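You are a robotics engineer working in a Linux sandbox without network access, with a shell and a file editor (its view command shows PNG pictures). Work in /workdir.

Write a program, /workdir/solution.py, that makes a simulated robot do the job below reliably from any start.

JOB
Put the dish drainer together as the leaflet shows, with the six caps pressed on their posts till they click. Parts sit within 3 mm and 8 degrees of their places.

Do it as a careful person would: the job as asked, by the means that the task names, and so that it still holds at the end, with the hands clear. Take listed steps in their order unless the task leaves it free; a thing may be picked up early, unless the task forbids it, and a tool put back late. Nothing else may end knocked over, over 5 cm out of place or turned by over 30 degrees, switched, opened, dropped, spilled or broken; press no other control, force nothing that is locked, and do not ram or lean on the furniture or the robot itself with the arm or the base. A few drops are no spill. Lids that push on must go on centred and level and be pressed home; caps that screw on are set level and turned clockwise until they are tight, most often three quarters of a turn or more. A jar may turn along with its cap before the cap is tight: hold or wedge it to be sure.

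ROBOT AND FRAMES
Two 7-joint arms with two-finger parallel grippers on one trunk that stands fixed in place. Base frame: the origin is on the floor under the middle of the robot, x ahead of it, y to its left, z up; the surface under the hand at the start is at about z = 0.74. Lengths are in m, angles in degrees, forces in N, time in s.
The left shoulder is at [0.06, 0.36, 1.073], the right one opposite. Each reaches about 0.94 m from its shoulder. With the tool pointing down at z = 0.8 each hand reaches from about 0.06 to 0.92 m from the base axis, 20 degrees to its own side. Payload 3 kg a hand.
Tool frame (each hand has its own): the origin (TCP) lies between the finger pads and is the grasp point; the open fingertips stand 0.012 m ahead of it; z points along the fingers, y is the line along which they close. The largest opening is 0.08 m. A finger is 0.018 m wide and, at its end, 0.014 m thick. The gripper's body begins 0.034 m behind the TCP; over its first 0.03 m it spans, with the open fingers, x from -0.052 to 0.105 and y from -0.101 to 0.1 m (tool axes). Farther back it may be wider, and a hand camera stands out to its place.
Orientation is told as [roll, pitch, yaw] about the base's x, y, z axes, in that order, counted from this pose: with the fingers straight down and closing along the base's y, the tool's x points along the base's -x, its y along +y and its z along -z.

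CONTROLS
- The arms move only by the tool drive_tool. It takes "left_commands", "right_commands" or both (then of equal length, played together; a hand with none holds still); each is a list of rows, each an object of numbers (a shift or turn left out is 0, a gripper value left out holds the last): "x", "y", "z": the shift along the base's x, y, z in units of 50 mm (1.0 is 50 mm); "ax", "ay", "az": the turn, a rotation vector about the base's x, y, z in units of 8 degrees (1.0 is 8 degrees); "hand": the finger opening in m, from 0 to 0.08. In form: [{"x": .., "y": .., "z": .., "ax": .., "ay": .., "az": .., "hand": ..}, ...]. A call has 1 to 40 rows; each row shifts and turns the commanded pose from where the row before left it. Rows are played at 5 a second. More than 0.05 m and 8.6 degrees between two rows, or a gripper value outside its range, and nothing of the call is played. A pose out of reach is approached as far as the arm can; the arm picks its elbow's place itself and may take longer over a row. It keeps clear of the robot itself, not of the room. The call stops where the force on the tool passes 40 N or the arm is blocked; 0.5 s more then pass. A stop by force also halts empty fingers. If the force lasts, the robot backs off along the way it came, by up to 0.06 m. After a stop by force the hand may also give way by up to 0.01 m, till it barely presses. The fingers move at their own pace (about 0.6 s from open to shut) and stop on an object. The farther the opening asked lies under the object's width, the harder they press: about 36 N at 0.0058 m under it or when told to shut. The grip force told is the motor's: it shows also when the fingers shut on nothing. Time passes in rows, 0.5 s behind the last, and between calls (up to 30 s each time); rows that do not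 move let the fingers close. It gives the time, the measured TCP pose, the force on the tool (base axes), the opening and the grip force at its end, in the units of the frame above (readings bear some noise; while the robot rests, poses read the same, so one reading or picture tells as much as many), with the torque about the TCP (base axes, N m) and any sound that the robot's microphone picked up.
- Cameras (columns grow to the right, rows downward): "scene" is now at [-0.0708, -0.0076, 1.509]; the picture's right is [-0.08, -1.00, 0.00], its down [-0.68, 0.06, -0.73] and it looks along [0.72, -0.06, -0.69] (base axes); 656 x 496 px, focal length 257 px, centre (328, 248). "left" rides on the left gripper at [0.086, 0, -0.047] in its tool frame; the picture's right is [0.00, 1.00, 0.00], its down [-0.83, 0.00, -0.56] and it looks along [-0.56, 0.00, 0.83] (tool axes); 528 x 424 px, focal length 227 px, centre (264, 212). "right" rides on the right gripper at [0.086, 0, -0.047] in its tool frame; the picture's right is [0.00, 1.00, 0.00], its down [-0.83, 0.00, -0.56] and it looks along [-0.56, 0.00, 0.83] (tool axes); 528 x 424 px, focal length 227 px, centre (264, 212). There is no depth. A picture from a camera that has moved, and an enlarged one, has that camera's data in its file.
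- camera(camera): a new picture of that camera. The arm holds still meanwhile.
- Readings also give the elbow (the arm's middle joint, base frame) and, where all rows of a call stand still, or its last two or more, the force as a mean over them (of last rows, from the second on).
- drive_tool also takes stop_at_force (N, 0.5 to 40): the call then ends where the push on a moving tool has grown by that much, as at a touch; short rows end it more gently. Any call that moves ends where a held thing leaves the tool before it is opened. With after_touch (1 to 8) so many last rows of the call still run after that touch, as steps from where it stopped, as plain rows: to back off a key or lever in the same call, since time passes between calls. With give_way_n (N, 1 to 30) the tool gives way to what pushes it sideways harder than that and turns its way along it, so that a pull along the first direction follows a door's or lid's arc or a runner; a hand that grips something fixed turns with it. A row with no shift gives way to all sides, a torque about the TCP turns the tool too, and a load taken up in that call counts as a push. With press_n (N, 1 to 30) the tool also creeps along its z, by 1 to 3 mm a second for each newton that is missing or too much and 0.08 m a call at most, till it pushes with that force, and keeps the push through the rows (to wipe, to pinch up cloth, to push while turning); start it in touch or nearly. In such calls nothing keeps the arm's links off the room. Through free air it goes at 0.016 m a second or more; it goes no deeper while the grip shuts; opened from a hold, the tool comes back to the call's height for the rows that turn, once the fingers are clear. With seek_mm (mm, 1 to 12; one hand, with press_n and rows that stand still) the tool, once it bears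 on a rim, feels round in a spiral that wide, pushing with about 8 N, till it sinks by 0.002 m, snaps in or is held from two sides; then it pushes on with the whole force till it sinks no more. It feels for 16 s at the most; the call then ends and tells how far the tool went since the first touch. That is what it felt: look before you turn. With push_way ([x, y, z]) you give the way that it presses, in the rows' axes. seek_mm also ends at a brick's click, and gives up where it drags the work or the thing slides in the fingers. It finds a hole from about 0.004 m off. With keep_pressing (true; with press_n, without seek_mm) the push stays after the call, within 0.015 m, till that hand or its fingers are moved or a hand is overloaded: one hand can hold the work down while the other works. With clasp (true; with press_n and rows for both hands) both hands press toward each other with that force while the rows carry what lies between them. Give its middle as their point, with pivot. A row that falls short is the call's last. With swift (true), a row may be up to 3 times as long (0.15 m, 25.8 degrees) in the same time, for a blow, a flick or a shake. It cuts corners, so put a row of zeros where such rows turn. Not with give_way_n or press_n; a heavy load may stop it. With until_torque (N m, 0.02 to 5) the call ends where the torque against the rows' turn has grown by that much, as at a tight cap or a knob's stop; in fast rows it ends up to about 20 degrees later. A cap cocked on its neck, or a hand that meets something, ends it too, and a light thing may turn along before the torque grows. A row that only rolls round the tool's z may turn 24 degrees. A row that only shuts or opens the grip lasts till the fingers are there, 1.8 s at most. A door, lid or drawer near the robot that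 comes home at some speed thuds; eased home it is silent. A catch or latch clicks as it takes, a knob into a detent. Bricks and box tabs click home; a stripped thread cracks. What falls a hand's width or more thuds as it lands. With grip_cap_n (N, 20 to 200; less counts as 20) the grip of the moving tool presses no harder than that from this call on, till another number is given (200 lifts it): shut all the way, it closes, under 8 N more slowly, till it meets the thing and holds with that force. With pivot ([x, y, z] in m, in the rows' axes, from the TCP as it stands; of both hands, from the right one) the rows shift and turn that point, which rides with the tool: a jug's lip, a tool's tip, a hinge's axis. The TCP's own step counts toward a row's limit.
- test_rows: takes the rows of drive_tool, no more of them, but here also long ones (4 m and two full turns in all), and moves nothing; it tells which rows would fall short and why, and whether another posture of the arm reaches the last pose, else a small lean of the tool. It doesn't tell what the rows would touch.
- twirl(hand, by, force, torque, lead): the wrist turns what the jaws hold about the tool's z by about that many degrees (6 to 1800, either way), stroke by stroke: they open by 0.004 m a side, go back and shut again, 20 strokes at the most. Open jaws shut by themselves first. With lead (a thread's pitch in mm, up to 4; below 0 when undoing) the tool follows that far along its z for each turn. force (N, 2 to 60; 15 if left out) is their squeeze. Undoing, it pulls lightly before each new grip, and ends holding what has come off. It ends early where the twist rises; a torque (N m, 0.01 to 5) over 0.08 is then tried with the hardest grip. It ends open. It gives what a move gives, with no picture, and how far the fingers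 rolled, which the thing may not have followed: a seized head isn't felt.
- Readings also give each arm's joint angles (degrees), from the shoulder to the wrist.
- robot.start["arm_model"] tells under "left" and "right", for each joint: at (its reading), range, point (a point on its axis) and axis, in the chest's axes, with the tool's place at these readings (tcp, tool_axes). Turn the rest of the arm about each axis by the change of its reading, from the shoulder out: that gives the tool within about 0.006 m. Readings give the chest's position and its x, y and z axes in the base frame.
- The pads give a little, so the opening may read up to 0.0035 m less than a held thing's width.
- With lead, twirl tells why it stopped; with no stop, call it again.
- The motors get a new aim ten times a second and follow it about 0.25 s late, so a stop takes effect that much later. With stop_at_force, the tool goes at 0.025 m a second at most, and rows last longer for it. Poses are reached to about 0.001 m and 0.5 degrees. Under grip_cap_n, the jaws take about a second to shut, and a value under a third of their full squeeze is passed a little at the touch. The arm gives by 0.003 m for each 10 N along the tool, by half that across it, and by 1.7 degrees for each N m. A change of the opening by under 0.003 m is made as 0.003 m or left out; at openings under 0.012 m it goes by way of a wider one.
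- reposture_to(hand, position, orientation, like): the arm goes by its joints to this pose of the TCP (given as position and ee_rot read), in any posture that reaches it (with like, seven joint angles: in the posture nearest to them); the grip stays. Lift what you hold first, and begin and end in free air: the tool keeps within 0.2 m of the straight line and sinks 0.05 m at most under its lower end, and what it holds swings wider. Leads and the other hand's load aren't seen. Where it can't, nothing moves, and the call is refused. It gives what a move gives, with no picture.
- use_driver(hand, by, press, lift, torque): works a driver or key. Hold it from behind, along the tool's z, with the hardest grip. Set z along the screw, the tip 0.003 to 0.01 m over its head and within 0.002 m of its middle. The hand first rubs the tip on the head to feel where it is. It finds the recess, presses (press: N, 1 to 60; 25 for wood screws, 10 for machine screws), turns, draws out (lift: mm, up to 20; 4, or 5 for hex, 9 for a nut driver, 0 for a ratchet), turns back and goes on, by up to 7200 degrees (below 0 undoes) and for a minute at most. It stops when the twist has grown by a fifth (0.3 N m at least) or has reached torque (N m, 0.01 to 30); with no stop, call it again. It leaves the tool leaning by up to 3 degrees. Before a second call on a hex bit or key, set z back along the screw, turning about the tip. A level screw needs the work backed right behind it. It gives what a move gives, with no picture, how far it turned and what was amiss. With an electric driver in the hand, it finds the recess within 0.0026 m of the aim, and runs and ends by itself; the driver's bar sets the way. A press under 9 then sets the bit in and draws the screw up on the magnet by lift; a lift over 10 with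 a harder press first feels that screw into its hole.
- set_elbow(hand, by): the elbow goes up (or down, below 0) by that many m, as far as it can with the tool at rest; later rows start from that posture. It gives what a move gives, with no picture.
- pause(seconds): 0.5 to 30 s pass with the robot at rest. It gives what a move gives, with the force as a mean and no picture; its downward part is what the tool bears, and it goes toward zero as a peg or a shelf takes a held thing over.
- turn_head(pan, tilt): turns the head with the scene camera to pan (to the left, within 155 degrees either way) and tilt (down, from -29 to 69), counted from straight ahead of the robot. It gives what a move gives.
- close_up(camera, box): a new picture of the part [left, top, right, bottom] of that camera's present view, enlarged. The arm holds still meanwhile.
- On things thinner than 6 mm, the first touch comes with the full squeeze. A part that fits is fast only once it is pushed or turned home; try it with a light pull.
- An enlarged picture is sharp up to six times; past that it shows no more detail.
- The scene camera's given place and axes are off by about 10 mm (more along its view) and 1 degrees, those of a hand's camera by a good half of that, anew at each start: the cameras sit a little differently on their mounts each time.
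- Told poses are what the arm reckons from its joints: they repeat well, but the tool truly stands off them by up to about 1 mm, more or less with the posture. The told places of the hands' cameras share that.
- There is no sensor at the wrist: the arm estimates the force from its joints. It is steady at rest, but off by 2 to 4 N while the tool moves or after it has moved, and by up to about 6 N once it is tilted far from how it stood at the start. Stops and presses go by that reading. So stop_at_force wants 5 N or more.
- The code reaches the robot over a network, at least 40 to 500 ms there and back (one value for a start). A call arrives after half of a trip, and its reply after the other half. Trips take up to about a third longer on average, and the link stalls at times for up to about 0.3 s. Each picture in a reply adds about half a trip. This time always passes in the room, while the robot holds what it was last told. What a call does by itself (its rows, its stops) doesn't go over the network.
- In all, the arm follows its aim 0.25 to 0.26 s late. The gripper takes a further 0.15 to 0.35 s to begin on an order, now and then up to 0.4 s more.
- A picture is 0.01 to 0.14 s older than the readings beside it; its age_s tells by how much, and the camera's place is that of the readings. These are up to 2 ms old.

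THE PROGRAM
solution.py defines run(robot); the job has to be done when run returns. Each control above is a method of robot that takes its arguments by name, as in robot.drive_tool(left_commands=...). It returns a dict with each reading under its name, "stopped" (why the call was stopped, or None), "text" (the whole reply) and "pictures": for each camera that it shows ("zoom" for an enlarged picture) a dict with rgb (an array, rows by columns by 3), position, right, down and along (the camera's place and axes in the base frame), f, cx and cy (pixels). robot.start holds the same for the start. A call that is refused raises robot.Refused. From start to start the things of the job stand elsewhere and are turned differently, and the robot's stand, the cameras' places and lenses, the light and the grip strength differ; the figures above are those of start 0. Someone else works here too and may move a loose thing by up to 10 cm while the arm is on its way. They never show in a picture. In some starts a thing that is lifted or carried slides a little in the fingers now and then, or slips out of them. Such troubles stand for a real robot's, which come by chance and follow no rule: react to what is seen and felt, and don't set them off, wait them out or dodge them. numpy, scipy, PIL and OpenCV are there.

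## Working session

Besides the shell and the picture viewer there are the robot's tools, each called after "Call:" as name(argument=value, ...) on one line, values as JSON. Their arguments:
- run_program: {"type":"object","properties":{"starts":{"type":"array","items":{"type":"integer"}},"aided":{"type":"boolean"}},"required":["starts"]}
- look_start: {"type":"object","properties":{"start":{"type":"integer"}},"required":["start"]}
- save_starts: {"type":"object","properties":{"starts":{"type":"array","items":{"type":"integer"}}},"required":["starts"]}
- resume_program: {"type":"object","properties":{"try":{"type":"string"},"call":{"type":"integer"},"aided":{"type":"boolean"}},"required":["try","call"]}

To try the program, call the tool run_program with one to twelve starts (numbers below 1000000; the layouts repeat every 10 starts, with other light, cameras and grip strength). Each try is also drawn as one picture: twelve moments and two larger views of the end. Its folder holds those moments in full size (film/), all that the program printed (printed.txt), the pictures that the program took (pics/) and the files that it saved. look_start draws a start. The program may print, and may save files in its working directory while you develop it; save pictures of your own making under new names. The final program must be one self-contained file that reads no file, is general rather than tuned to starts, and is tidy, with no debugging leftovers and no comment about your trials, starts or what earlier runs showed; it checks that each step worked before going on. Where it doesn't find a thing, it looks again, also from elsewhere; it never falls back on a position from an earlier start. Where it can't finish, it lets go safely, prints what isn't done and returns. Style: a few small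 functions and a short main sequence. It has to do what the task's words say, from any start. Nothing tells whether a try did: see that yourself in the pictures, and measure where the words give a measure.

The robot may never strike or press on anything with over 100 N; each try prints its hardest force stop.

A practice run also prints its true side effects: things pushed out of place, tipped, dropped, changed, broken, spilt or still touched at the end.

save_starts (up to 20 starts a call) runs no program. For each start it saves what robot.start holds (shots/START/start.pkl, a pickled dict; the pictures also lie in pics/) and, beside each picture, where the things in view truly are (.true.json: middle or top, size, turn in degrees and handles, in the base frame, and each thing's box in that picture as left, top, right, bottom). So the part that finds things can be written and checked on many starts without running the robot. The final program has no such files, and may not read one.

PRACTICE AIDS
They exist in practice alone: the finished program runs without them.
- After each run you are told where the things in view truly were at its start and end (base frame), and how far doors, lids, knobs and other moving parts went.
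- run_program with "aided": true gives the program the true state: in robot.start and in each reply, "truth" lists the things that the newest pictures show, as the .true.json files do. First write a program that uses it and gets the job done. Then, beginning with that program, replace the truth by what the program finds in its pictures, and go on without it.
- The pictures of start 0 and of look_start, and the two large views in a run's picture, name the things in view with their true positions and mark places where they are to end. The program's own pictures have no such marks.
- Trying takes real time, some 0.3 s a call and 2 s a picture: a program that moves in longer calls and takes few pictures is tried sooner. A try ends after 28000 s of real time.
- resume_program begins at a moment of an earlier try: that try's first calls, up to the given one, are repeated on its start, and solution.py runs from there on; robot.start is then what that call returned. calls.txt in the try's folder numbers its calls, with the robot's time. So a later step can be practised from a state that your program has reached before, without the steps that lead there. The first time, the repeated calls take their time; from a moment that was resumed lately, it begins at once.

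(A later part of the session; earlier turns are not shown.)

View /workdir/pics/t.png

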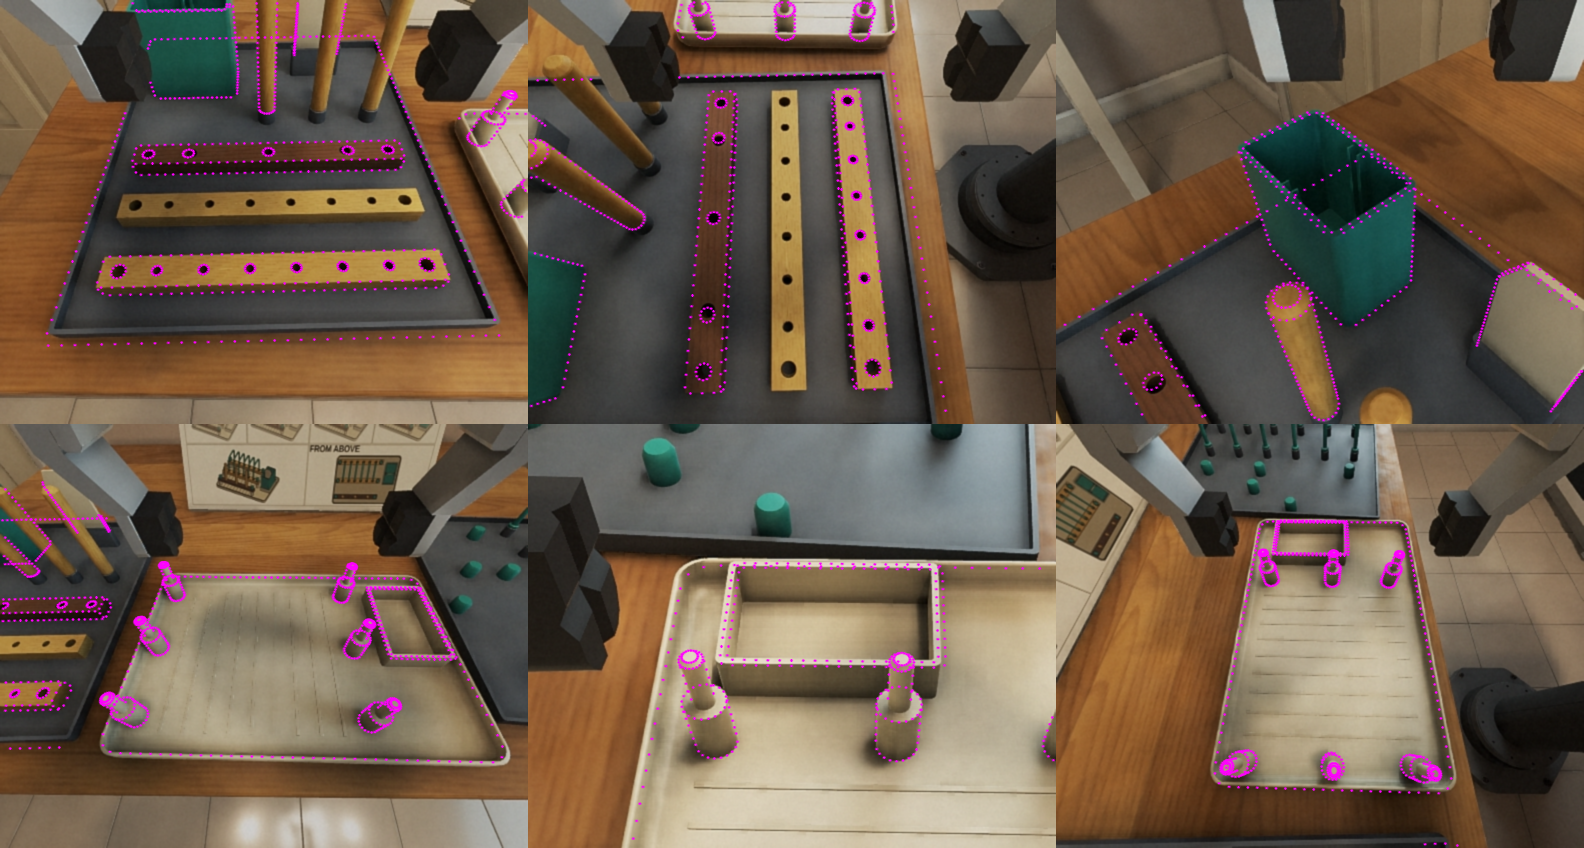

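```bash
cd /workdir; ls; cat src/a_shapes.py
```

```text
dev
pics
runs
shots
solution.py
src
start0
"""Assembles the dish drainer: rails, caps, hoops, pegs, cutlery holder, divider.

Every part is found by fitting a model of its edges to pictures of the hand cameras. It is
measured again in the fingers just above its place, and once more after it has been let go.
Lengths are in m and angles in degrees; a pose is a 4 x 4 matrix.
"""
from itertools import combinations, product

import cv2
import numpy as np
from numpy.linalg import inv, norm
from scipy.spatial import ConvexHull, cKDTree
from scipy.spatial.transform import Rotation

TABLE = 0.740
TEAL, YELLOW, BROWN, CREAM, GREY, WOOD = range(6)
UP = np.array([0.0, 0.0, 1.0])


# ---------------------------------------------------------------- poses

def frame(x=0.0, y=0.0, z=0.0, yaw=0.0, pitch=0.0, roll=0.0):
    pose = np.eye(4)
    pose[:3, :3] = Rotation.from_euler("xyz", [roll, pitch, yaw], degrees=True).as_matrix()
    pose[:3, 3] = x, y, z
    return pose


def hand(x=0.0, y=0.0, z=0.0, yaw=0.0, pitch=0.0, roll=0.0):
    """A tool pose, its angles counted from fingers straight down."""
    return frame(x, y, z, yaw, pitch, roll) @ np.diag([-1.0, 1.0, -1.0, 1.0])


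def twist(step):
    """The pose of a shift and a rotation vector in radians."""
    pose = frame(*step[:3])
    pose[:3, :3] = Rotation.from_rotvec(step[3:]).as_matrix()
    return pose


def apply(pose, points):
    return np.asarray(points) @ pose[:3, :3].T + pose[:3, 3]


def raised(pose, height):
    return frame(z=height) @ pose


def heading(pose):
    return np.degrees(np.arctan2(-pose[0, 1], pose[1, 1]))


def angle(a, b):
    return np.degrees(np.arccos(np.clip(a @ b, -1, 1)))


def unit(vectors):
    return vectors / (norm(vectors, axis=-1, keepdims=True) + 1e-12)


def dot(a, b):
    return (a * b).sum(-1)


def along(corners, spacing):
    """Evenly spread points on a line of straight pieces, and the direction at each."""
    corners = np.asarray(corners, float)
    steps = np.diff(corners, axis=0)
    ends = np.cumsum(norm(steps, axis=1))
    count = max(2, round(ends[-1] / spacing))
    at = (np.arange(count) + 0.5) * ends[-1] / count
    piece = np.searchsorted(ends, at)
    way = unit(steps[piece])
    return corners[piece + 1] - way * (ends[piece] - at)[:, None], way


# ---------------------------------------------------------------- edge models
# A shape is a function that lists the edges seen from an eye point. A row holds a point, the
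# edge's direction, the way into the part, whether it is an outline, whether the inner side is
# the brighter one, and the part's colour.

def edge_rows(points, way, inward, outline, bright, colour):
    rows = np.zeros((len(points), 12))
    rows[:, 0:3], rows[:, 3:6], rows[:, 6:9] = points, way, inward
    rows[:, 9], rows[:, 10], rows[:, 11] = outline, bright, colour
    return rows


def placed(rows, pose):
    rows = rows.copy()
    rows[:, :9] = (rows[:, :9].reshape(-1, 3) @ pose[:3, :3].T).reshape(-1, 9)
    rows[:, :3] += pose[:3, 3]
    return rows


def creases(points, way, normals, inwards, colour):
    """Edges between two faces; a shallow one shows only as an outline."""
    sharp = dot(*normals) < 0.8

    def shape(eye):
        first, second = (dot(normal, unit(eye - points)) > 0.02 for normal in normals)
        outline = first != second
        inward = np.where(first[:, None], *inwards)
        return edge_rows(points, way, inward, outline, 0, colour)[outline | (first & sharp)]
    return shape


def block(corners, colour, spacing=0.005):
    """A convex solid with flat faces."""
    corners = np.asarray(corners, float)
    hull, found = ConvexHull(corners), []
    for face, beside in enumerate(hull.neighbors):
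        for other in beside[beside > face]:
            first, second = hull.equations[[face, other], :3]
            ends = corners[np.intersect1d(hull.simplices[face], hull.simplices[other])]
            if first @ second < 0.9999 and norm(ends[1] - ends[0]) > 0.0035:
                into = [unit(np.cross(a, np.cross(a, b))) for a, b in ((first, second), (second, first))]
                found += [(*row, first, second, *into) for row in zip(*along(ends, spacing))]
    found = np.array(found).transpose(1, 0, 2)
    return creases(found[0], found[1], found[2:4], found[4:6], colour)


def wire(corners, radius, colour, spacing=0.004):
    """The two outlines of a round rod."""
    points, way = along(corners, spacing)

    def shape(eye):
        sight = eye - points
        across = sight - way * dot(sight, way)[:, None]
        shown = norm(across, axis=1) > np.maximum(2 * radius, 0.15 * norm(sight, axis=1))
        near = np.minimum(radius / (norm(across, axis=1, keepdims=True) + 1e-9), 1)
        side = np.cross(way, unit(across)) * np.sqrt(1 - near ** 2)
        outs = (near * unit(across) + sign * side for sign in (1, -1))
        return np.vstack([edge_rows(points + radius * out, way, -out, 1, 0, colour)[shown] for out in outs])
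    return shape


def circle(count):
    turn = np.arange(count) * 2 * np.pi / count
    return np.c_[np.cos(turn), np.sin(turn), np.zeros(count)]


def lathe(profile, colour, x=0.0, y=0.0):
    """A turned solid, from (radius, height) pairs that run up its outside."""
    out, shapes = circle(20), []
    rings = [out * r + (x, y, z) for r, z in profile]
    way = np.cross(UP, out)
    for below, ring, above in zip(rings, rings[1:], rings[2:]):
        into = [unit(above - ring), unit(below - ring)]
        shapes.append(creases(ring, way, [np.cross(way, into[0]), np.cross(into[1], way)], into, colour))
    for (r, low), (same, high) in zip(profile, profile[1:]):
        if r == same:
            shapes.append(wire([(x, y, low), (x, y, high)], r, colour, min(0.004, (high - low) / 5)))
    return joined(*shapes)


def marks(points, way, inward, colour, outline, facing=UP):
    """Edges of a flat face that is brighter than what lies beyond them."""
    rows = edge_rows(points, way, inward, outline, 1, colour)
    return lambda eye: rows[unit(eye - points) @ facing > 0.2]


def hole(y, z, radius, colour, facing=UP):
    out = circle(12)
    return marks(out * radius + (0, y, z), np.cross(UP, out), out, colour, 1, facing)


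def rectangle(half_x, half_y, z, x=0.0, y=0.0, corner=0.0):
    """A closed, anticlockwise line round a rectangle with rounded corners."""
    turns = np.radians(np.add.outer([0, 90, 180, 270], [0, 30, 60, 90] if corner else [45]))
    signs = np.array([(1, 1), (-1, 1), (-1, -1), (1, -1)])[:, None]
    flat = signs * (half_x - corner, half_y - corner) + corner * np.dstack([np.cos(turns), np.sin(turns)])
    flat = flat.reshape(-1, 2) + (x, y)
    return np.c_[np.vstack([flat, flat[:1]]), np.full(len(flat) + 1, z)]


def brim(line, side, colour, outline=0, spacing=0.005):
    """One edge of a wall's top; the top lies inside (1) or outside (-1) the line."""
    points, way = along(line, spacing)
    return marks(points, way, side * np.cross(UP, way), colour, outline)


def joined(*shapes):
    return lambda eye: np.vstack([shape(eye) for shape in shapes])


def moved(shape, pose):
    back = inv(pose)
    return lambda eye: placed(shape(apply(back, eye)), pose)


def above(shape, height):
    """A shape without its hidden lower end."""
    def cut(eye):
        rows = shape(eye)
        return rows[rows[:, 2] > height]
    return cut


def balls(corners, radius):
    """Spheres along a line: the coarse body of a part, for clearances."""
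    points = np.vstack([corners[0], along(corners, max(radius, 0.004))[0], corners[-1]])
    return np.c_[points, np.full(len(points), radius)]


# ---------------------------------------------------------------- the parts
# A part's origin is the middle of its foot, with the axes that it has in the finished drainer.

class Kind:
    def __init__(self, name, colour, shape, body, height, period, standing, hidden=-1.0):
        self.name, self.colour, self.shape, self.body = name, colour, shape, np.vstack(body)
        self.height = height
        self.period = period        # it looks the same after this turn about z; 0 if round
        self.standing = standing    # how high its foot is over what it stands on
        self.hidden = hidden        # so much of it is hidden in its stand


def rail_kind(name, colour, holes, radius):
    bores = [(y, radius) for y in holes] + [(y, 0.0048) for y in (-0.103, 0.103)]
    shape = joined(block(list(product((-0.011, 0.011), (-0.115, 0.115), (0, 0.014))), colour, 0.007),
                   *(hole(y, 0.014, r, colour) for y, r in bores))
    body = [balls([(x, -0.108, 0.007), (x, 0.108, 0.007)], 0.007) for x in (-0.004, 0.004)]
    return Kind(name, colour, shape, body, 0.014, 180, 0.0)


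def hoop_kind():
    bend = np.radians(np.linspace(0, 90, 10))
    half = [(0.039, 0, 0.018)] + [(0.0175 + 0.0215 * np.cos(a), 0, 0.067 + 0.0215 * np.sin(a)) for a in bend]
    line = half + [(-x, y, z) for x, y, z in half[::-1]]
    collar = [(0, 0.012), (0.006, 0.012), (0.006, 0.015), (0.0045, 0.0165)]
    shape = joined(wire(line, 0.0035, TEAL), *(lathe(collar, TEAL, x) for x in (-0.039, 0.039)))
    body = [balls(line, 0.0035)] + [balls([(x, 0, 0.003), (x, 0, 0.018)], 0.003) for x in (-0.039, 0.039)]
    return Kind("hoop", TEAL, shape, body, 0.092, 180, 0.001, 0.0115)


def holder_kind():
    shape = joined(block(np.vstack([rectangle(0.044, 0.027, z, corner=0.004)[1:] for z in (0, 0.085)]), TEAL),
                   brim(rectangle(0.0415, 0.0245, 0.085, corner=0.002), -1, TEAL))
    body = [balls(rectangle(0.041, 0.024, z), 0.003) for z in np.linspace(0.003, 0.082, 8)]
    return Kind("holder", TEAL, shape, body, 0.085, 180, 0.0)


def divider_kind():
    face = [(0.023, 0), (0.023, 0.085), (0.014, 0.101)]
    shape = block([(x, side * y, z) for x in (-0.002, 0.002) for side in (-1, 1) for y, z in face], CREAM, 0.003)
    body = [balls([(0, y, 0.002), (0, y, 0.099 if abs(y) < 0.02 else 0.085)], 0.002)
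            for y in (-0.021, -0.011, 0, 0.011, 0.021)]
    return Kind("divider", CREAM, shape, body, 0.101, 180, 0.0, 0.022)


def lip(line, radius, colour):
    """The outline of a tray's rolled rim, except where the wall below it shows."""
    rod = wire(line, radius, colour, 0.008)

    def shape(eye):
        rows = rod(eye)
        out = np.cross(rows[:, 3:6], UP)
        return rows[(dot(rows[:, 6:9], out) < 0) & (dot(unit(eye - rows[:, :3]), out) < 0.3)]
    return shape


def post(x, y):
    return joined(lathe([(0, 0.007), (0.009, 0.007), (0.009, 0.032), (0.0045, 0.032)], CREAM, x, y), pin(x, y, 0.033))


def pin(x, y, foot):
    return lathe([(0.0045, foot), (0.0045, 0.0545), (0.003, 0.056), (0, 0.056)], CREAM, x, y)


RAIL_X = (0.078, 0.0, -0.072)
RAIL_Y, SHOULDER, RAIL_TOP, PAN_FLOOR = 0.039, 0.032, 0.046, 0.007
POSTS = [(x, y) for x in RAIL_X for y in (RAIL_Y + 0.103, RAIL_Y - 0.103)]
HOOP_Y = 0.031 * np.arange(2.5, -3, -1)
PEG_Y = (-0.0687, 0.0, 0.0687)
SOCKET = (0.028, -0.119)
PAN_SIZE, MAT_SIZE = (0.1025, 0.1605), (0.178, 0.138)
PAN_RIM = rectangle(PAN_SIZE[0] - 0.002, PAN_SIZE[1] - 0.002, 0.016, corner=0.012)
PAN_EDGE = lip(PAN_RIM, 0.002, CREAM)
SOCKET_EDGE = joined(brim(rectangle(0.0448, 0.0278, 0.027, *SOCKET), -1, CREAM),
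                     brim(rectangle(0.0478, 0.0308, 0.027, *SOCKET, corner=0.003), 1, CREAM))
MAT_RIM = rectangle(MAT_SIZE[0] - 0.001, MAT_SIZE[1] - 0.001, 0.012)

PLATE_RAIL = rail_kind("plate rail", YELLOW, HOOP_Y, 0.0034)
CUP_RAIL = rail_kind("cup rail", BROWN, PEG_Y, 0.0047)
CAP = Kind("cap", TEAL, lathe([(0, 0), (0.009, 0), (0.009, 0.013), (0.007, 0.016), (0, 0.016)], TEAL),
           [[(0, 0, 0.008, 0.009)]], 0.016, 0, 0.0)
HOOP = hoop_kind()
PEG = Kind("peg", YELLOW, lathe([(0, 0.012), (0.0075, 0.012), (0.0075, 0.11), (0.0045, 0.113), (0, 0.113)], YELLOW),
           [balls([(0, 0, 0.0075), (0, 0, 0.1055)], 0.0075)], 0.113, 0, 0.001, 0.0115)
HOLDER = holder_kind()
DIVIDER = divider_kind()
PAN = Kind("pan", CREAM, joined(PAN_EDGE, SOCKET_EDGE, *(post(x, y) for x, y in POSTS)),
           [balls(PAN_RIM, 0.002), balls(rectangle(0.046, 0.029, 0.025, *SOCKET), 0.002)]
           + [balls([(x, y, 0.012), (x, y, 0.024)], 0.009) for x, y in POSTS]
           + [balls([(x, y, 0.034), (x, y, 0.0515)], 0.0045) for x, y in POSTS], 0.056, 360, 0.0)
MAT = Kind("mat", GREY, lip(MAT_RIM, 0.001, GREY), [balls(MAT_RIM, 0.002)], 0.013, 180, 0.0)
```

```bash
cd /workdir; cat src/b_vision.py; cat dev/stub.py; cat dev/t1.py; cat dev/base.py; cat dev/mont.py
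```

```text
# ---------------------------------------------------------------- seeing

def ramp(value, low, high):
    return np.clip((value - low) / (high - low), 0, 1)


def colour_maps(rgb):
    """How well each pixel matches each of the six colours."""
    red, green, blue = np.log(rgb + 4).transpose(2, 0, 1)
    warm, gold = red - green, green - blue
    return np.stack([
        ramp(warm, -0.15, -0.4),
        ramp(gold - warm, 0.17, 0.33) * ramp(warm, 0.0, 0.1) * ramp(gold, 0.35, 0.5) * ramp(green, 3.2, 3.8),
        ramp(gold - warm, 0.09, 0.0) * ramp(warm, 0.16, 0.3) * ramp(green, 2.7, 3.3),
        ramp(warm, 0.3, 0.2) * ramp(warm, -0.2, -0.1) * ramp(gold, 0.55, 0.4) * ramp(green + 2 * gold, 4.5, 4.9),
        ramp(abs(warm), 0.28, 0.16) * ramp(abs(gold), 0.3, 0.18) * ramp(green + 2 * gold, 5.1, 4.7),
        ramp(warm, 0.22, 0.32) * ramp(gold, 0.3, 0.42)])


class View:
    """A picture of a hand camera, with the pose of the tool when it was taken."""

    def __init__(self, picture, arm):
        told = frame(*picture["position"])
        axes = np.column_stack([picture[axis] for axis in ("right", "down", "along")])
        told[:3, :3] = Rotation.from_matrix(axes).as_matrix()
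        self.arm, self.tool = arm, told @ inv(MOUNT)
        self.focal, self.centre = picture["f"], np.array([picture["cx"], picture["cy"]])
        self.rgb = cv2.GaussianBlur(picture["rgb"].astype(np.float32), (0, 0), 0.7)
        self.colours = colour_maps(self.rgb)
        self.size = np.array(self.rgb.shape[1::-1])
        self.clear = np.ones(self.rgb.shape[:2], np.uint8)
        for box in finger_boxes(arm.width):
            corners = self.pixels(apply(self.tool, list(product(*box.T))))
            cv2.fillConvexPoly(self.clear, cv2.convexHull(corners.astype(np.int32)), 0)

    @property
    def camera(self):
        return self.tool @ self.arm.mount

    def pixels(self, points):
        local = apply(inv(self.camera), points)
        return self.centre + self.focal * local[..., :2] / np.maximum(local[..., 2:], 0.005)

    def cells(self, pixels):
        """Row and column of these pixels, and whether each is in the picture and off the fingers."""
        column, row = np.moveaxis(np.clip(pixels, 0, self.size - 1).astype(int), -1, 0)
        return row, column, ((pixels > 2) & (pixels < self.size - 2)).all(-1) & (self.clear[row, column] > 0)

    def colour_at(self, points, colour):
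        row, column, seen = self.cells(self.pixels(points))
        return self.colours[colour, row, column] * seen, seen

    def edges_of(self, shape, pose):
        return moved(shape, pose)(self.camera[:3, 3])

    def trace(self, rows, reach):
        """Looks across each model edge for the real one, about `reach` far.

        Gives the model points in view, for each the plane through the camera and the edge found
        (its normal, in camera axes), and how sure each find is.
        """
        rows = rows[self.cells(self.pixels(rows[:, :3]))[2]]
        points = rows[:, :3]
        if not len(rows):
            return points, points, np.zeros(0)
        start = self.pixels(points)
        way = unit(self.pixels(points + 1e-4 * rows[:, 3:6]) - start)
        across = way[:, ::-1] * (-1, 1)
        across *= np.where(dot(across, self.pixels(points + 1e-4 * rows[:, 6:9]) - start) < 0, -1, 1)[:, None]
        spread = np.clip(reach * self.focal / apply(inv(self.camera), points)[:, 2], 1.2, 30)
        steps = np.arange(-round(2.4 * spread.max()) - 4, round(2.4 * spread.max()) + 5) / 2
        line = start[:, None] + steps[:, None] * across[:, None]
        strip = sum(cv2.remap(self.rgb, (line + side * way[:, None] - 0.5).astype(np.float32), None,
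                              cv2.INTER_LINEAR, borderMode=cv2.BORDER_REPLICATE) for side in (-1, 0, 1)) / 3
        row, column, seen = self.cells(line)
        match = self.colours[rows[:, 11:].astype(int), row, column]
        change = (strip[:, 2:] - strip[:, :-2])[:, 2:-2]
        slope, inside, outside = norm(change, axis=2), match[:, 6:], match[:, :-6]
        sure = (0.1 + 0.9 * inside) * ramp(slope, 2, 7) * seen[:, 3:-3]
        sure *= np.where((rows[:, 10:11] > 0) & (change.sum(2) < 0), 0, 1)
        sure[:, 1:-1] *= (slope[:, 1:-1] >= slope[:, 2:]) & (slope[:, 1:-1] > slope[:, :-2])
        sure[:, [0, -1]] = 0
        merit = sure * np.sqrt(slope) * (1 - 0.6 * rows[:, 9:10] * outside)
        merit *= np.exp(-0.5 * (steps[3:-3] / spread[:, None]) ** 2)
        each, best = np.arange(len(rows)), merit.argmax(1).clip(1, merit.shape[1] - 2)
        before, peak, after = (slope[each, best + k] for k in (-1, 0, 1))
        offset = steps[3:-3][best] + np.clip(0.25 * (before - after) / np.minimum(before - 2 * peak + after, -1e-6), -1, 1)
        found = (start + offset[:, None] * across - self.centre) / self.focal
        return points, unit(np.c_[across, -dot(across, found)]), sure[each, best]


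def misses(view, points, planes):
    """How far model points lie off their edges, and the size of a pixel at each."""
    local = apply(inv(view.camera), points)
    return dot(local, planes), local[:, 2] / view.focal


def weights(miss, pixel, sure, reach):
    return sure / (1 + (miss / np.maximum(0.35 * reach, 0.5 * pixel)) ** 2) ** 2 / (0.0002 ** 2 + pixel ** 2)


def leverage(view, points, planes, pivot):
    """How the misses grow with a twist of the points in the frame `pivot`."""
    normals = planes @ (inv(pivot) @ view.camera)[:3, :3].T
    return np.c_[normals, np.cross(apply(inv(pivot), points), normals)]


def prior(freedom):
    """Weights for six spreads: three shifts in mm, three turns in degrees."""
    return (np.maximum(freedom, 1e-4) * np.repeat([0.001, np.pi / 180], 3)) ** -2.0


def support(views, shape, pose):
    """The share of a shape's edges in view that the pictures bear out."""
    hits = []
    for view in views:
        points, planes, sure = view.trace(view.edges_of(shape, pose), 0.0008)
        miss, pixel = misses(view, points, planes)
        hits += list(sure * (abs(miss) < np.maximum(0.0005, 0.8 * pixel)))
    return sum(hits) / (len(hits) + 6)


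def fit(views, shape, pose, freedom, pivot=None, reach=0.003):
    """Moves a pose, as far as its freedom in the frame `pivot` lets it, onto the edges seen."""
    pivot = frame(*pose[:3, 3]) if pivot is None else pivot
    local, stiffness, total = inv(pivot) @ pose, prior(freedom), np.zeros(6)
    for now in np.geomspace(reach, 0.0006, 6):
        start = pose
        traces = [(view, *view.trace(view.edges_of(shape, pose), now)) for view in views]
        for _ in range(3):
            matrix, pull = np.diag(stiffness), stiffness * total
            for view, points, planes, sure in traces:
                points = apply(pose @ inv(start), points)
                miss, pixel = misses(view, points, planes)
                lever = leverage(view, points, planes, pivot)
                weighted = lever.T * weights(miss, pixel, sure, now)
                matrix, pull = matrix + weighted @ lever, pull + weighted @ miss
            total = total - np.linalg.solve(matrix, pull)
            pose = pivot @ twist(total) @ local
    return pose, support(views, shape, pose)


def outline_scores(views, shape, pose, shifts, margin):
    """For each shift of a pose: is the part's colour inside its outline and not outside?"""
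    total, count = 0.0, 0.0
    for view in views:
        rows = view.edges_of(shape, pose)
        rows = rows[rows[:, 9] > 0]
        rows = rows[::1 + len(rows) // 70]
        step = np.cross(rows[:, 3:6], rows[:, :3] - view.camera[:3, 3])
        step = unit(step) * np.sign(dot(step, rows[:, 6:9]))[:, None] * margin
        colour = rows[:, 11].astype(int)
        inside, seen = view.colour_at(rows[:, :3] + step + shifts[:, None], colour)
        outside, also = view.colour_at(rows[:, :3] - step + shifts[:, None], colour)
        total = total + ((inside - 0.8 * outside - 0.2) * (seen & also)).sum(1)
        count = count + np.maximum((seen & also).sum(1), 0.6 * len(rows)) + 1
    return total / count


def grid(half, step):
    ticks = step * np.arange(-round(half / step), round(half / step) + 1)
    return np.array([(x, y, 0) for x in ticks for y in ticks])


def search(views, shape, poses, shifts, margin):
    """The best shift of each pose, as (score, pose), best first."""
    found = []
    for pose in poses:
        scores = outline_scores(views, shape, pose, shifts, margin)
        found.append((scores.max(), frame(*shifts[scores.argmax()]) @ pose))
    return sorted(found, key=lambda entry: -entry[0])
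import sys,types,pickle,numpy as np,cv2
src=''.join(open('/workdir/src/'+f).read() for f in ('a_shapes.py','b_vision.py'))+'''
MOUNT = frame(0.0857, 0, -0.0476, pitch=-34.26) @ frame(yaw=90)
def finger_boxes(w):
    out=[]
    for s in (1,-1):
        for lo,hi in (((-.009,0,-.007),(.009,.0155,.012)),((-.011,.008,-.017),(.011,.022,-.007)),((-.012,.012,-.036),(.012,.029,-.017))):
            b=np.array([lo,hi]); b[:,1]=np.sort(s*(b[:,1]+w/2)); out.append(b)
    return out
'''
exec(src,globals())
np.set_printoptions(precision=2,suppress=True,linewidth=180)
def mkarm(cal,w=.08):
    c=np.array(cal)*1e-3
    return types.SimpleNamespace(mount=MOUNT@twist(np.r_[c[:3],-c[3:]]),width=w)
def overlay(v,items,k=1):
    im=np.clip(v.rgb[:,:,::-1],0,255).astype(np.uint8); im=cv2.resize(im,None,fx=k,fy=k,interpolation=cv2.INTER_CUBIC)
    for shape,pose in items:
        r=v.edges_of(shape,pose); uv=v.pixels(r[:,:3]); uv=uv[v.cells(uv)[2]]
        for u in uv: cv2.circle(im,(int(u[0]*k*16-8),int(u[1]*k*16-8)),11,(255,0,255),-1,cv2.LINE_AA,4)
    return im[::-1,::-1]
def sheet(ims,cols=3,out='/workdir/pics/t.png'):
    ims=list(ims)
    while len(ims)%cols: ims.append(ims[0]*0)
    cv2.imwrite(out,np.vstack([np.hstack(ims[i:i+cols]) for i in range(0,len(ims),cols)]))
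def desc(p): return np.r_[p[:3,3]*1e3,Rotation.from_matrix(p[:3,:3]).as_euler('xyz',degrees=True)]
exec(open('/workdir/dev/stub.py').read())
import time
L=pickle.load(open('runs/006_start0/log.pkl','rb')); A=pickle.load(open('runs/007_start0/log.pkl','rb'))
print(MOUNT)
arm=mkarm([4.5,1.0,5.7,3.4,-10.3,2.5]); 
def V(p,a=arm): a.width=p['read'][p['hand']+'_width']; return View(p,a)
R=[V(p) for p in L[:7]]; F=(5,5,1,0,0,3)
items=[]
for k,P in ((PLATE_RAIL,frame(.617,.271,.744,2)),(CUP_RAIL,frame(.725,.274,.744,2)),(PEG,frame(.784,.276,.745)),(HOLDER,frame(.847,.353,.744,92)),(DIVIDER,frame(.866,.223,.744,2)),(MAT,frame(.749,.275,.74,2))):
    t=time.time(); vs=R if k in(PLATE_RAIL,CUP_RAIL,MAT) else [V(p) for p in A[24:30]]
    sh=above(k.shape,k.hidden); p,s=fit(vs,sh,P,F if k is not PEG else (5,5,1,2,2,0)); print(k.name,desc(p),round(s,2),np.array([support([v],sh,p) for v in vs]),round(time.time()-t,2)); items.append((sh,p))
T=[V(p) for p in L[7:27]]
p,s=fit(T,PAN.shape,frame(.6724,-.063,.7408,-.75),F); print(desc(p),s); items.append((PAN.shape,p))
for i in (0,6,7,13,19): q,s=fit([T[i]],PAN.shape,frame(.002,.002,0)@p,(5,5,0,0,0,3)); print(i,desc(q)-desc(p),s)
sheet([overlay(v,items) for v in (R[0],R[5],V(A[26]),T[0],T[12],T[7])])
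import numpy as np, pickle, cv2
from scipy.spatial.transform import Rotation as Rot
DOWN=np.diag([-1.,1.,-1.])
def rot(rpy): return Rot.from_euler('xyz',rpy,degrees=True).as_matrix()@DOWN
class Bot:
    def __init__(s,robot):
        s.r=robot; s.last=robot.start; s.log=[]
    def pose(s,h): return np.array(s.last[h+'_position']), rot(s.last[h+'_ee_rot'])
    def rows(s,h,p,rpy,step=0.04,hand=None):
        p0,R0=s.pose(h)
        d=np.array(p)-p0; w=Rot.from_matrix(rot(rpy)@R0.T).as_rotvec(degrees=True)
        n=int(max(1,np.ceil(np.linalg.norm(d)/step),np.ceil(np.linalg.norm(w)/7.5)))
        row=dict(zip(('x','y','z','ax','ay','az'),map(float,np.r_[d/n/0.05,w/n/8])))
        if hand is not None: row['hand']=hand
        return [row]*n
    def drive(s,h,rows,**k):
        s.last=s.r.drive_tool(**{h+'_commands':rows},**k)
        L=s.last
        print(h,L['clock'],L[h+'_position'],L[h+'_ee_rot'],'F',L[h+'_ft_force'],'w',L[h+'_width'],L[h+'_finger_force'],L['stopped'])
        return L
    def go(s,h,p,rpy=(0,0,0),step=0.04,hand=None,**k):
        return s.drive(h,s.rows(h,p,rpy,step,hand)+[{}],**k)
    def snap(s,h,box=None,tag=''):
        r=s.r.camera(camera=h) if box is None else s.r.close_up(camera=h,box=[int(b) for b in box])
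        pic=dict(r['pictures'][h if box is None else 'zoom'])
        pic['tag']=tag; pic['hand']=h; pic['box']=box; pic['read']={k:v for k,v in s.last.items() if k not in('pictures','text')}; pic['truth']=r.get('truth')
        pic['keys']={k:v for k,v in r.items() if k not in('pictures',)}
        s.log.append(pic); return pic
    def zoom(s,h,P,z,tag=''):
        p,R=s.pose(h); C=p+R@[.086,0,-.047]; M=np.array([[0,1,0],[-.8265,0,-.563],[-.563,0,.8265]])@R.T
        q=M@(np.array(P)-C); u=264+227*q[0]/q[2]; v=212+227*q[1]/q[2]
        w,hh=264/z,212/z; u=np.clip(u,w,528-w); v=np.clip(v,hh,424-hh)
        return s.snap(h,[u-w,v-hh,u+w,v+hh],tag)
    def save(s): pickle.dump(s.log,open('log.pkl','wb'))
import sys,pickle,cv2,numpy as np
def mont(ims,out,cols=3,flip=False):
    ims=[cv2.resize(i,(528,424)) if i.shape[:2]!=(424,528) else i for i in ims]
    if flip: ims=[i[::-1,::-1] for i in ims]
    while len(ims)%cols: ims.append(ims[0]*0)
    cv2.imwrite(out,np.vstack([np.hstack(ims[i:i+cols]) for i in range(0,len(ims),cols)]))
if __name__=='__main__':
    L=pickle.load(open(sys.argv[1]+'/log.pkl','rb'))
    idx=[int(i) for i in sys.argv[2].split(',')]
    mont([L[i]['rgb'][:,:,::-1] for i in idx],'/workdir/pics/t.png',cols=int(sys.argv[3]) if len(sys.argv)>3 else 3,flip=True)
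```

View /workdir/start0/pics/000_scene.png

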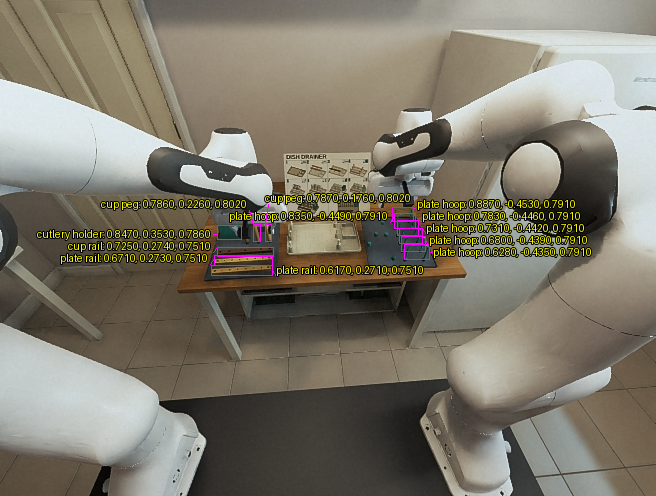

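```bash
cd /workdir; python3 - <<'E'
import json,glob,pickle
for s in range(10):
    d={}
    for f in sorted(glob.glob(f'shots/{s}/pics/*.true.json')):
        t=json.load(open(f))
        if s==0 and 'scene' in f: print(json.dumps(t)[:900])
        L=t if isinstance(t,list) else t.get('things',t)
        for o in L:
            p=o.get('middle') or o.get('top')
            d[(o['name'],tuple(round(x,3) for x in p))]=o
    st=pickle.load(open(f'shots/{s}/start.pkl','rb'))
    print('==',s,st['left_position'],st['left_ee_rot'],st['right_position'],st['right_ee_rot'])
    by={}
    for (n,p),o in d.items(): by.setdefault(n,[]).append((p[0],p[1],o.get('turn')))
    for n,v in by.items(): print('  ',n,sorted(v))
E
```

```text
Traceback (most recent call last):
  File "<stdin>", line 10, in <module>
TypeError: 'NoneType' object is not iterable
```

```bash
cd /workdir; python3 dev/t1.py; cp pics/t.png pics/t_a.png; ls runs/*; cat solution.py
```

```text
[[ 0.   -0.83 -0.56  0.09]
 [ 1.    0.    0.    0.  ]
 [ 0.   -0.56  0.83 -0.05]
 [ 0.    0.    0.    1.  ]]
plate rail [616.75 269.83 744.53  -0.    -0.     1.7 ] 0.8 [0.82 0.7  0.77 0.93 0.74 0.65 0.86] 0.17
cup rail [724.46 273.07 744.89  -0.    -0.     1.69] 0.8 [0.76 0.82 0.78 0.79 0.74 0.74 0.79] 0.15
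peg [783.96 274.68 746.    -0.03  -0.11   0.  ] 0.46 [0.48 0.49 0.48 0.5  0.24 0.37] 0.32
holder [846.58 351.58 744.43  -0.     0.    91.63] 0.64 [0.65 0.64 0.58 0.54 0.63 0.66] 0.33
divider [864.92 222.34 745.05   0.     0.     2.56] 0.54 [0.26 0.6  0.47 0.53 0.43 0.62] 0.23
mat [750.1  275.35 740.71   0.    -0.     1.64] 0.46 [0.42 0.49 0.38 0.5  0.51 0.37 0.45] 0.15
[672.51 -63.2  740.78  -0.    -0.    -0.75] 0.69177395
0 [ 0.11 -0.11  0.   -0.   -0.    0.02] 0.7117542
6 [ 0.19 -0.32 -0.   -0.    0.    0.01] 0.7076369
7 [ 0.1  -0.1   0.   -0.   -0.   -0.01] 0.63639694
13 [-0.12  0.24 -0.   -0.   -0.   -0.04] 0.66794294
19 [ 0.03  0.02 -0.   -0.    0.   -0.02] 0.66201687
runs/002_start1:
pics

runs/003_start0:
calls.txt
film
film.png
pics
printed.txt
solution.py

runs/004_start0:
calls.txt
film
film.png
log.pkl
pics
printed.txt
solution.py

runs/005_start0:
calls.txt
film
film.png
log.pkl
pics
printed.txt
solution.py

runs/006_start0:
calls.txt
film
film.png
log.pkl
pics
printed.txt
solution.py

runs/007_start0:
calls.txt
film
film.png
log.pkl
pics
printed.txt
solution.py

runs/008_start0:
calls.txt
film
film.png
pics
printed.txt
solution.py
import numpy as np, pickle, cv2
from scipy.spatial.transform import Rotation as Rot
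DOWN=np.diag([-1.,1.,-1.])
def rot(rpy): return Rot.from_euler('xyz',rpy,degrees=True).as_matrix()@DOWN
class Bot:
    def __init__(s,robot):
        s.r=robot; s.last=robot.start; s.log=[]
    def pose(s,h): return np.array(s.last[h+'_position']), rot(s.last[h+'_ee_rot'])
    def rows(s,h,p,rpy,step=0.04,hand=None):
        p0,R0=s.pose(h)
        d=np.array(p)-p0; w=Rot.from_matrix(rot(rpy)@R0.T).as_rotvec(degrees=True)
        n=int(max(1,np.ceil(np.linalg.norm(d)/step),np.ceil(np.linalg.norm(w)/7.5)))
        row=dict(zip(('x','y','z','ax','ay','az'),map(float,np.r_[d/n/0.05,w/n/8])))
        if hand is not None: row['hand']=hand
        return [row]*n
    def drive(s,h,rows,**k):
        s.last=s.r.drive_tool(**{h+'_commands':rows},**k)
        L=s.last
        print(h,L['clock'],L[h+'_position'],L[h+'_ee_rot'],'F',L[h+'_ft_force'],'w',L[h+'_width'],L[h+'_finger_force'],L['stopped'])
        return L
    def go(s,h,p,rpy=(0,0,0),step=0.04,hand=None,**k):
        return s.drive(h,s.rows(h,p,rpy,step,hand)+[{}],**k)
    def snap(s,h,box=None,tag=''):
        r=s.r.camera(camera=h) if box is None else s.r.close_up(camera=h,box=[int(b) for b in box])
        pic=dict(r['pictures'][h if box is None else 'zoom'])
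        pic['tag']=tag; pic['hand']=h; pic['box']=box; pic['read']={k:v for k,v in s.last.items() if k not in('pictures','text')}; pic['truth']=r.get('truth')
        pic['keys']={k:v for k,v in r.items() if k not in('pictures',)}
        s.log.append(pic); return pic
    def zoom(s,h,P,z,tag=''):
        p,R=s.pose(h); C=p+R@[.086,0,-.047]; M=np.array([[0,1,0],[-.8265,0,-.563],[-.563,0,.8265]])@R.T
        q=M@(np.array(P)-C); u=264+227*q[0]/q[2]; v=212+227*q[1]/q[2]
        w,hh=264/z,212/z; u=np.clip(u,w,528-w); v=np.clip(v,hh,424-hh)
        return s.snap(h,[u-w,v-hh,u+w,v+hh],tag)
    def save(s): pickle.dump(s.log,open('log.pkl','wb'))
def run(robot):
    b=Bot(robot); rng=np.random.default_rng(0); h='left'; np.set_printoptions(precision=2,suppress=True,linewidth=200)
    aim=list(b.pose(h))
    def go(p,R,n=None,tail=1,**k):
        d=p-aim[0]; w=Rot.from_matrix(R@aim[1].T).as_rotvec(degrees=True)
        n=n or int(max(1,np.ceil(np.linalg.norm(d)/.04),np.ceil(np.linalg.norm(w)/7.5)))
        row=dict(zip(('x','y','z','ax','ay','az'),map(float,np.r_[d/n/0.05,w/n/8])))
        b.last=robot.drive_tool(left_commands=[row]*n+[{}]*tail,**k); aim[:]=p,R
        q,S=b.pose(h); return np.r_[1e3*(q-p),Rot.from_matrix(S@R.T).as_rotvec(degrees=True),b.last['left_ft_force']]
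    b.go('right',[0.5,-0.45,1.0])
    R=rot([0,0,-90]); P=np.array([.68,.05,.86])
    print(go(P,R))
    for name,size,n,tail in (('30mm',.03,1,1),('30mm notail',.03,1,0),('30mm long tail',.03,1,6),('30mm slow',.03,8,1),('3mm',.003,1,1),('1mm',.001,1,1)):
        E=[]
        for i in range(12):
            d=rng.normal(size=3); d*=size/np.linalg.norm(d)/2*(1 if i%2 else -1); E.append(go(P+d,R,n,tail))
        print(name,np.mean(E,0),np.std(E,0))
    print('creep')
    go(P,R)
    for i in range(14): print(i,go(P+[0,.0002*i,0],R))
    print('descend')
    for i in range(8): print(i,go(P+[0,0,-.002*i],R))
    print('rest'); 
    for i in range(3): print(go(aim[0],R,1,8))
    print(b.last['text'])
```

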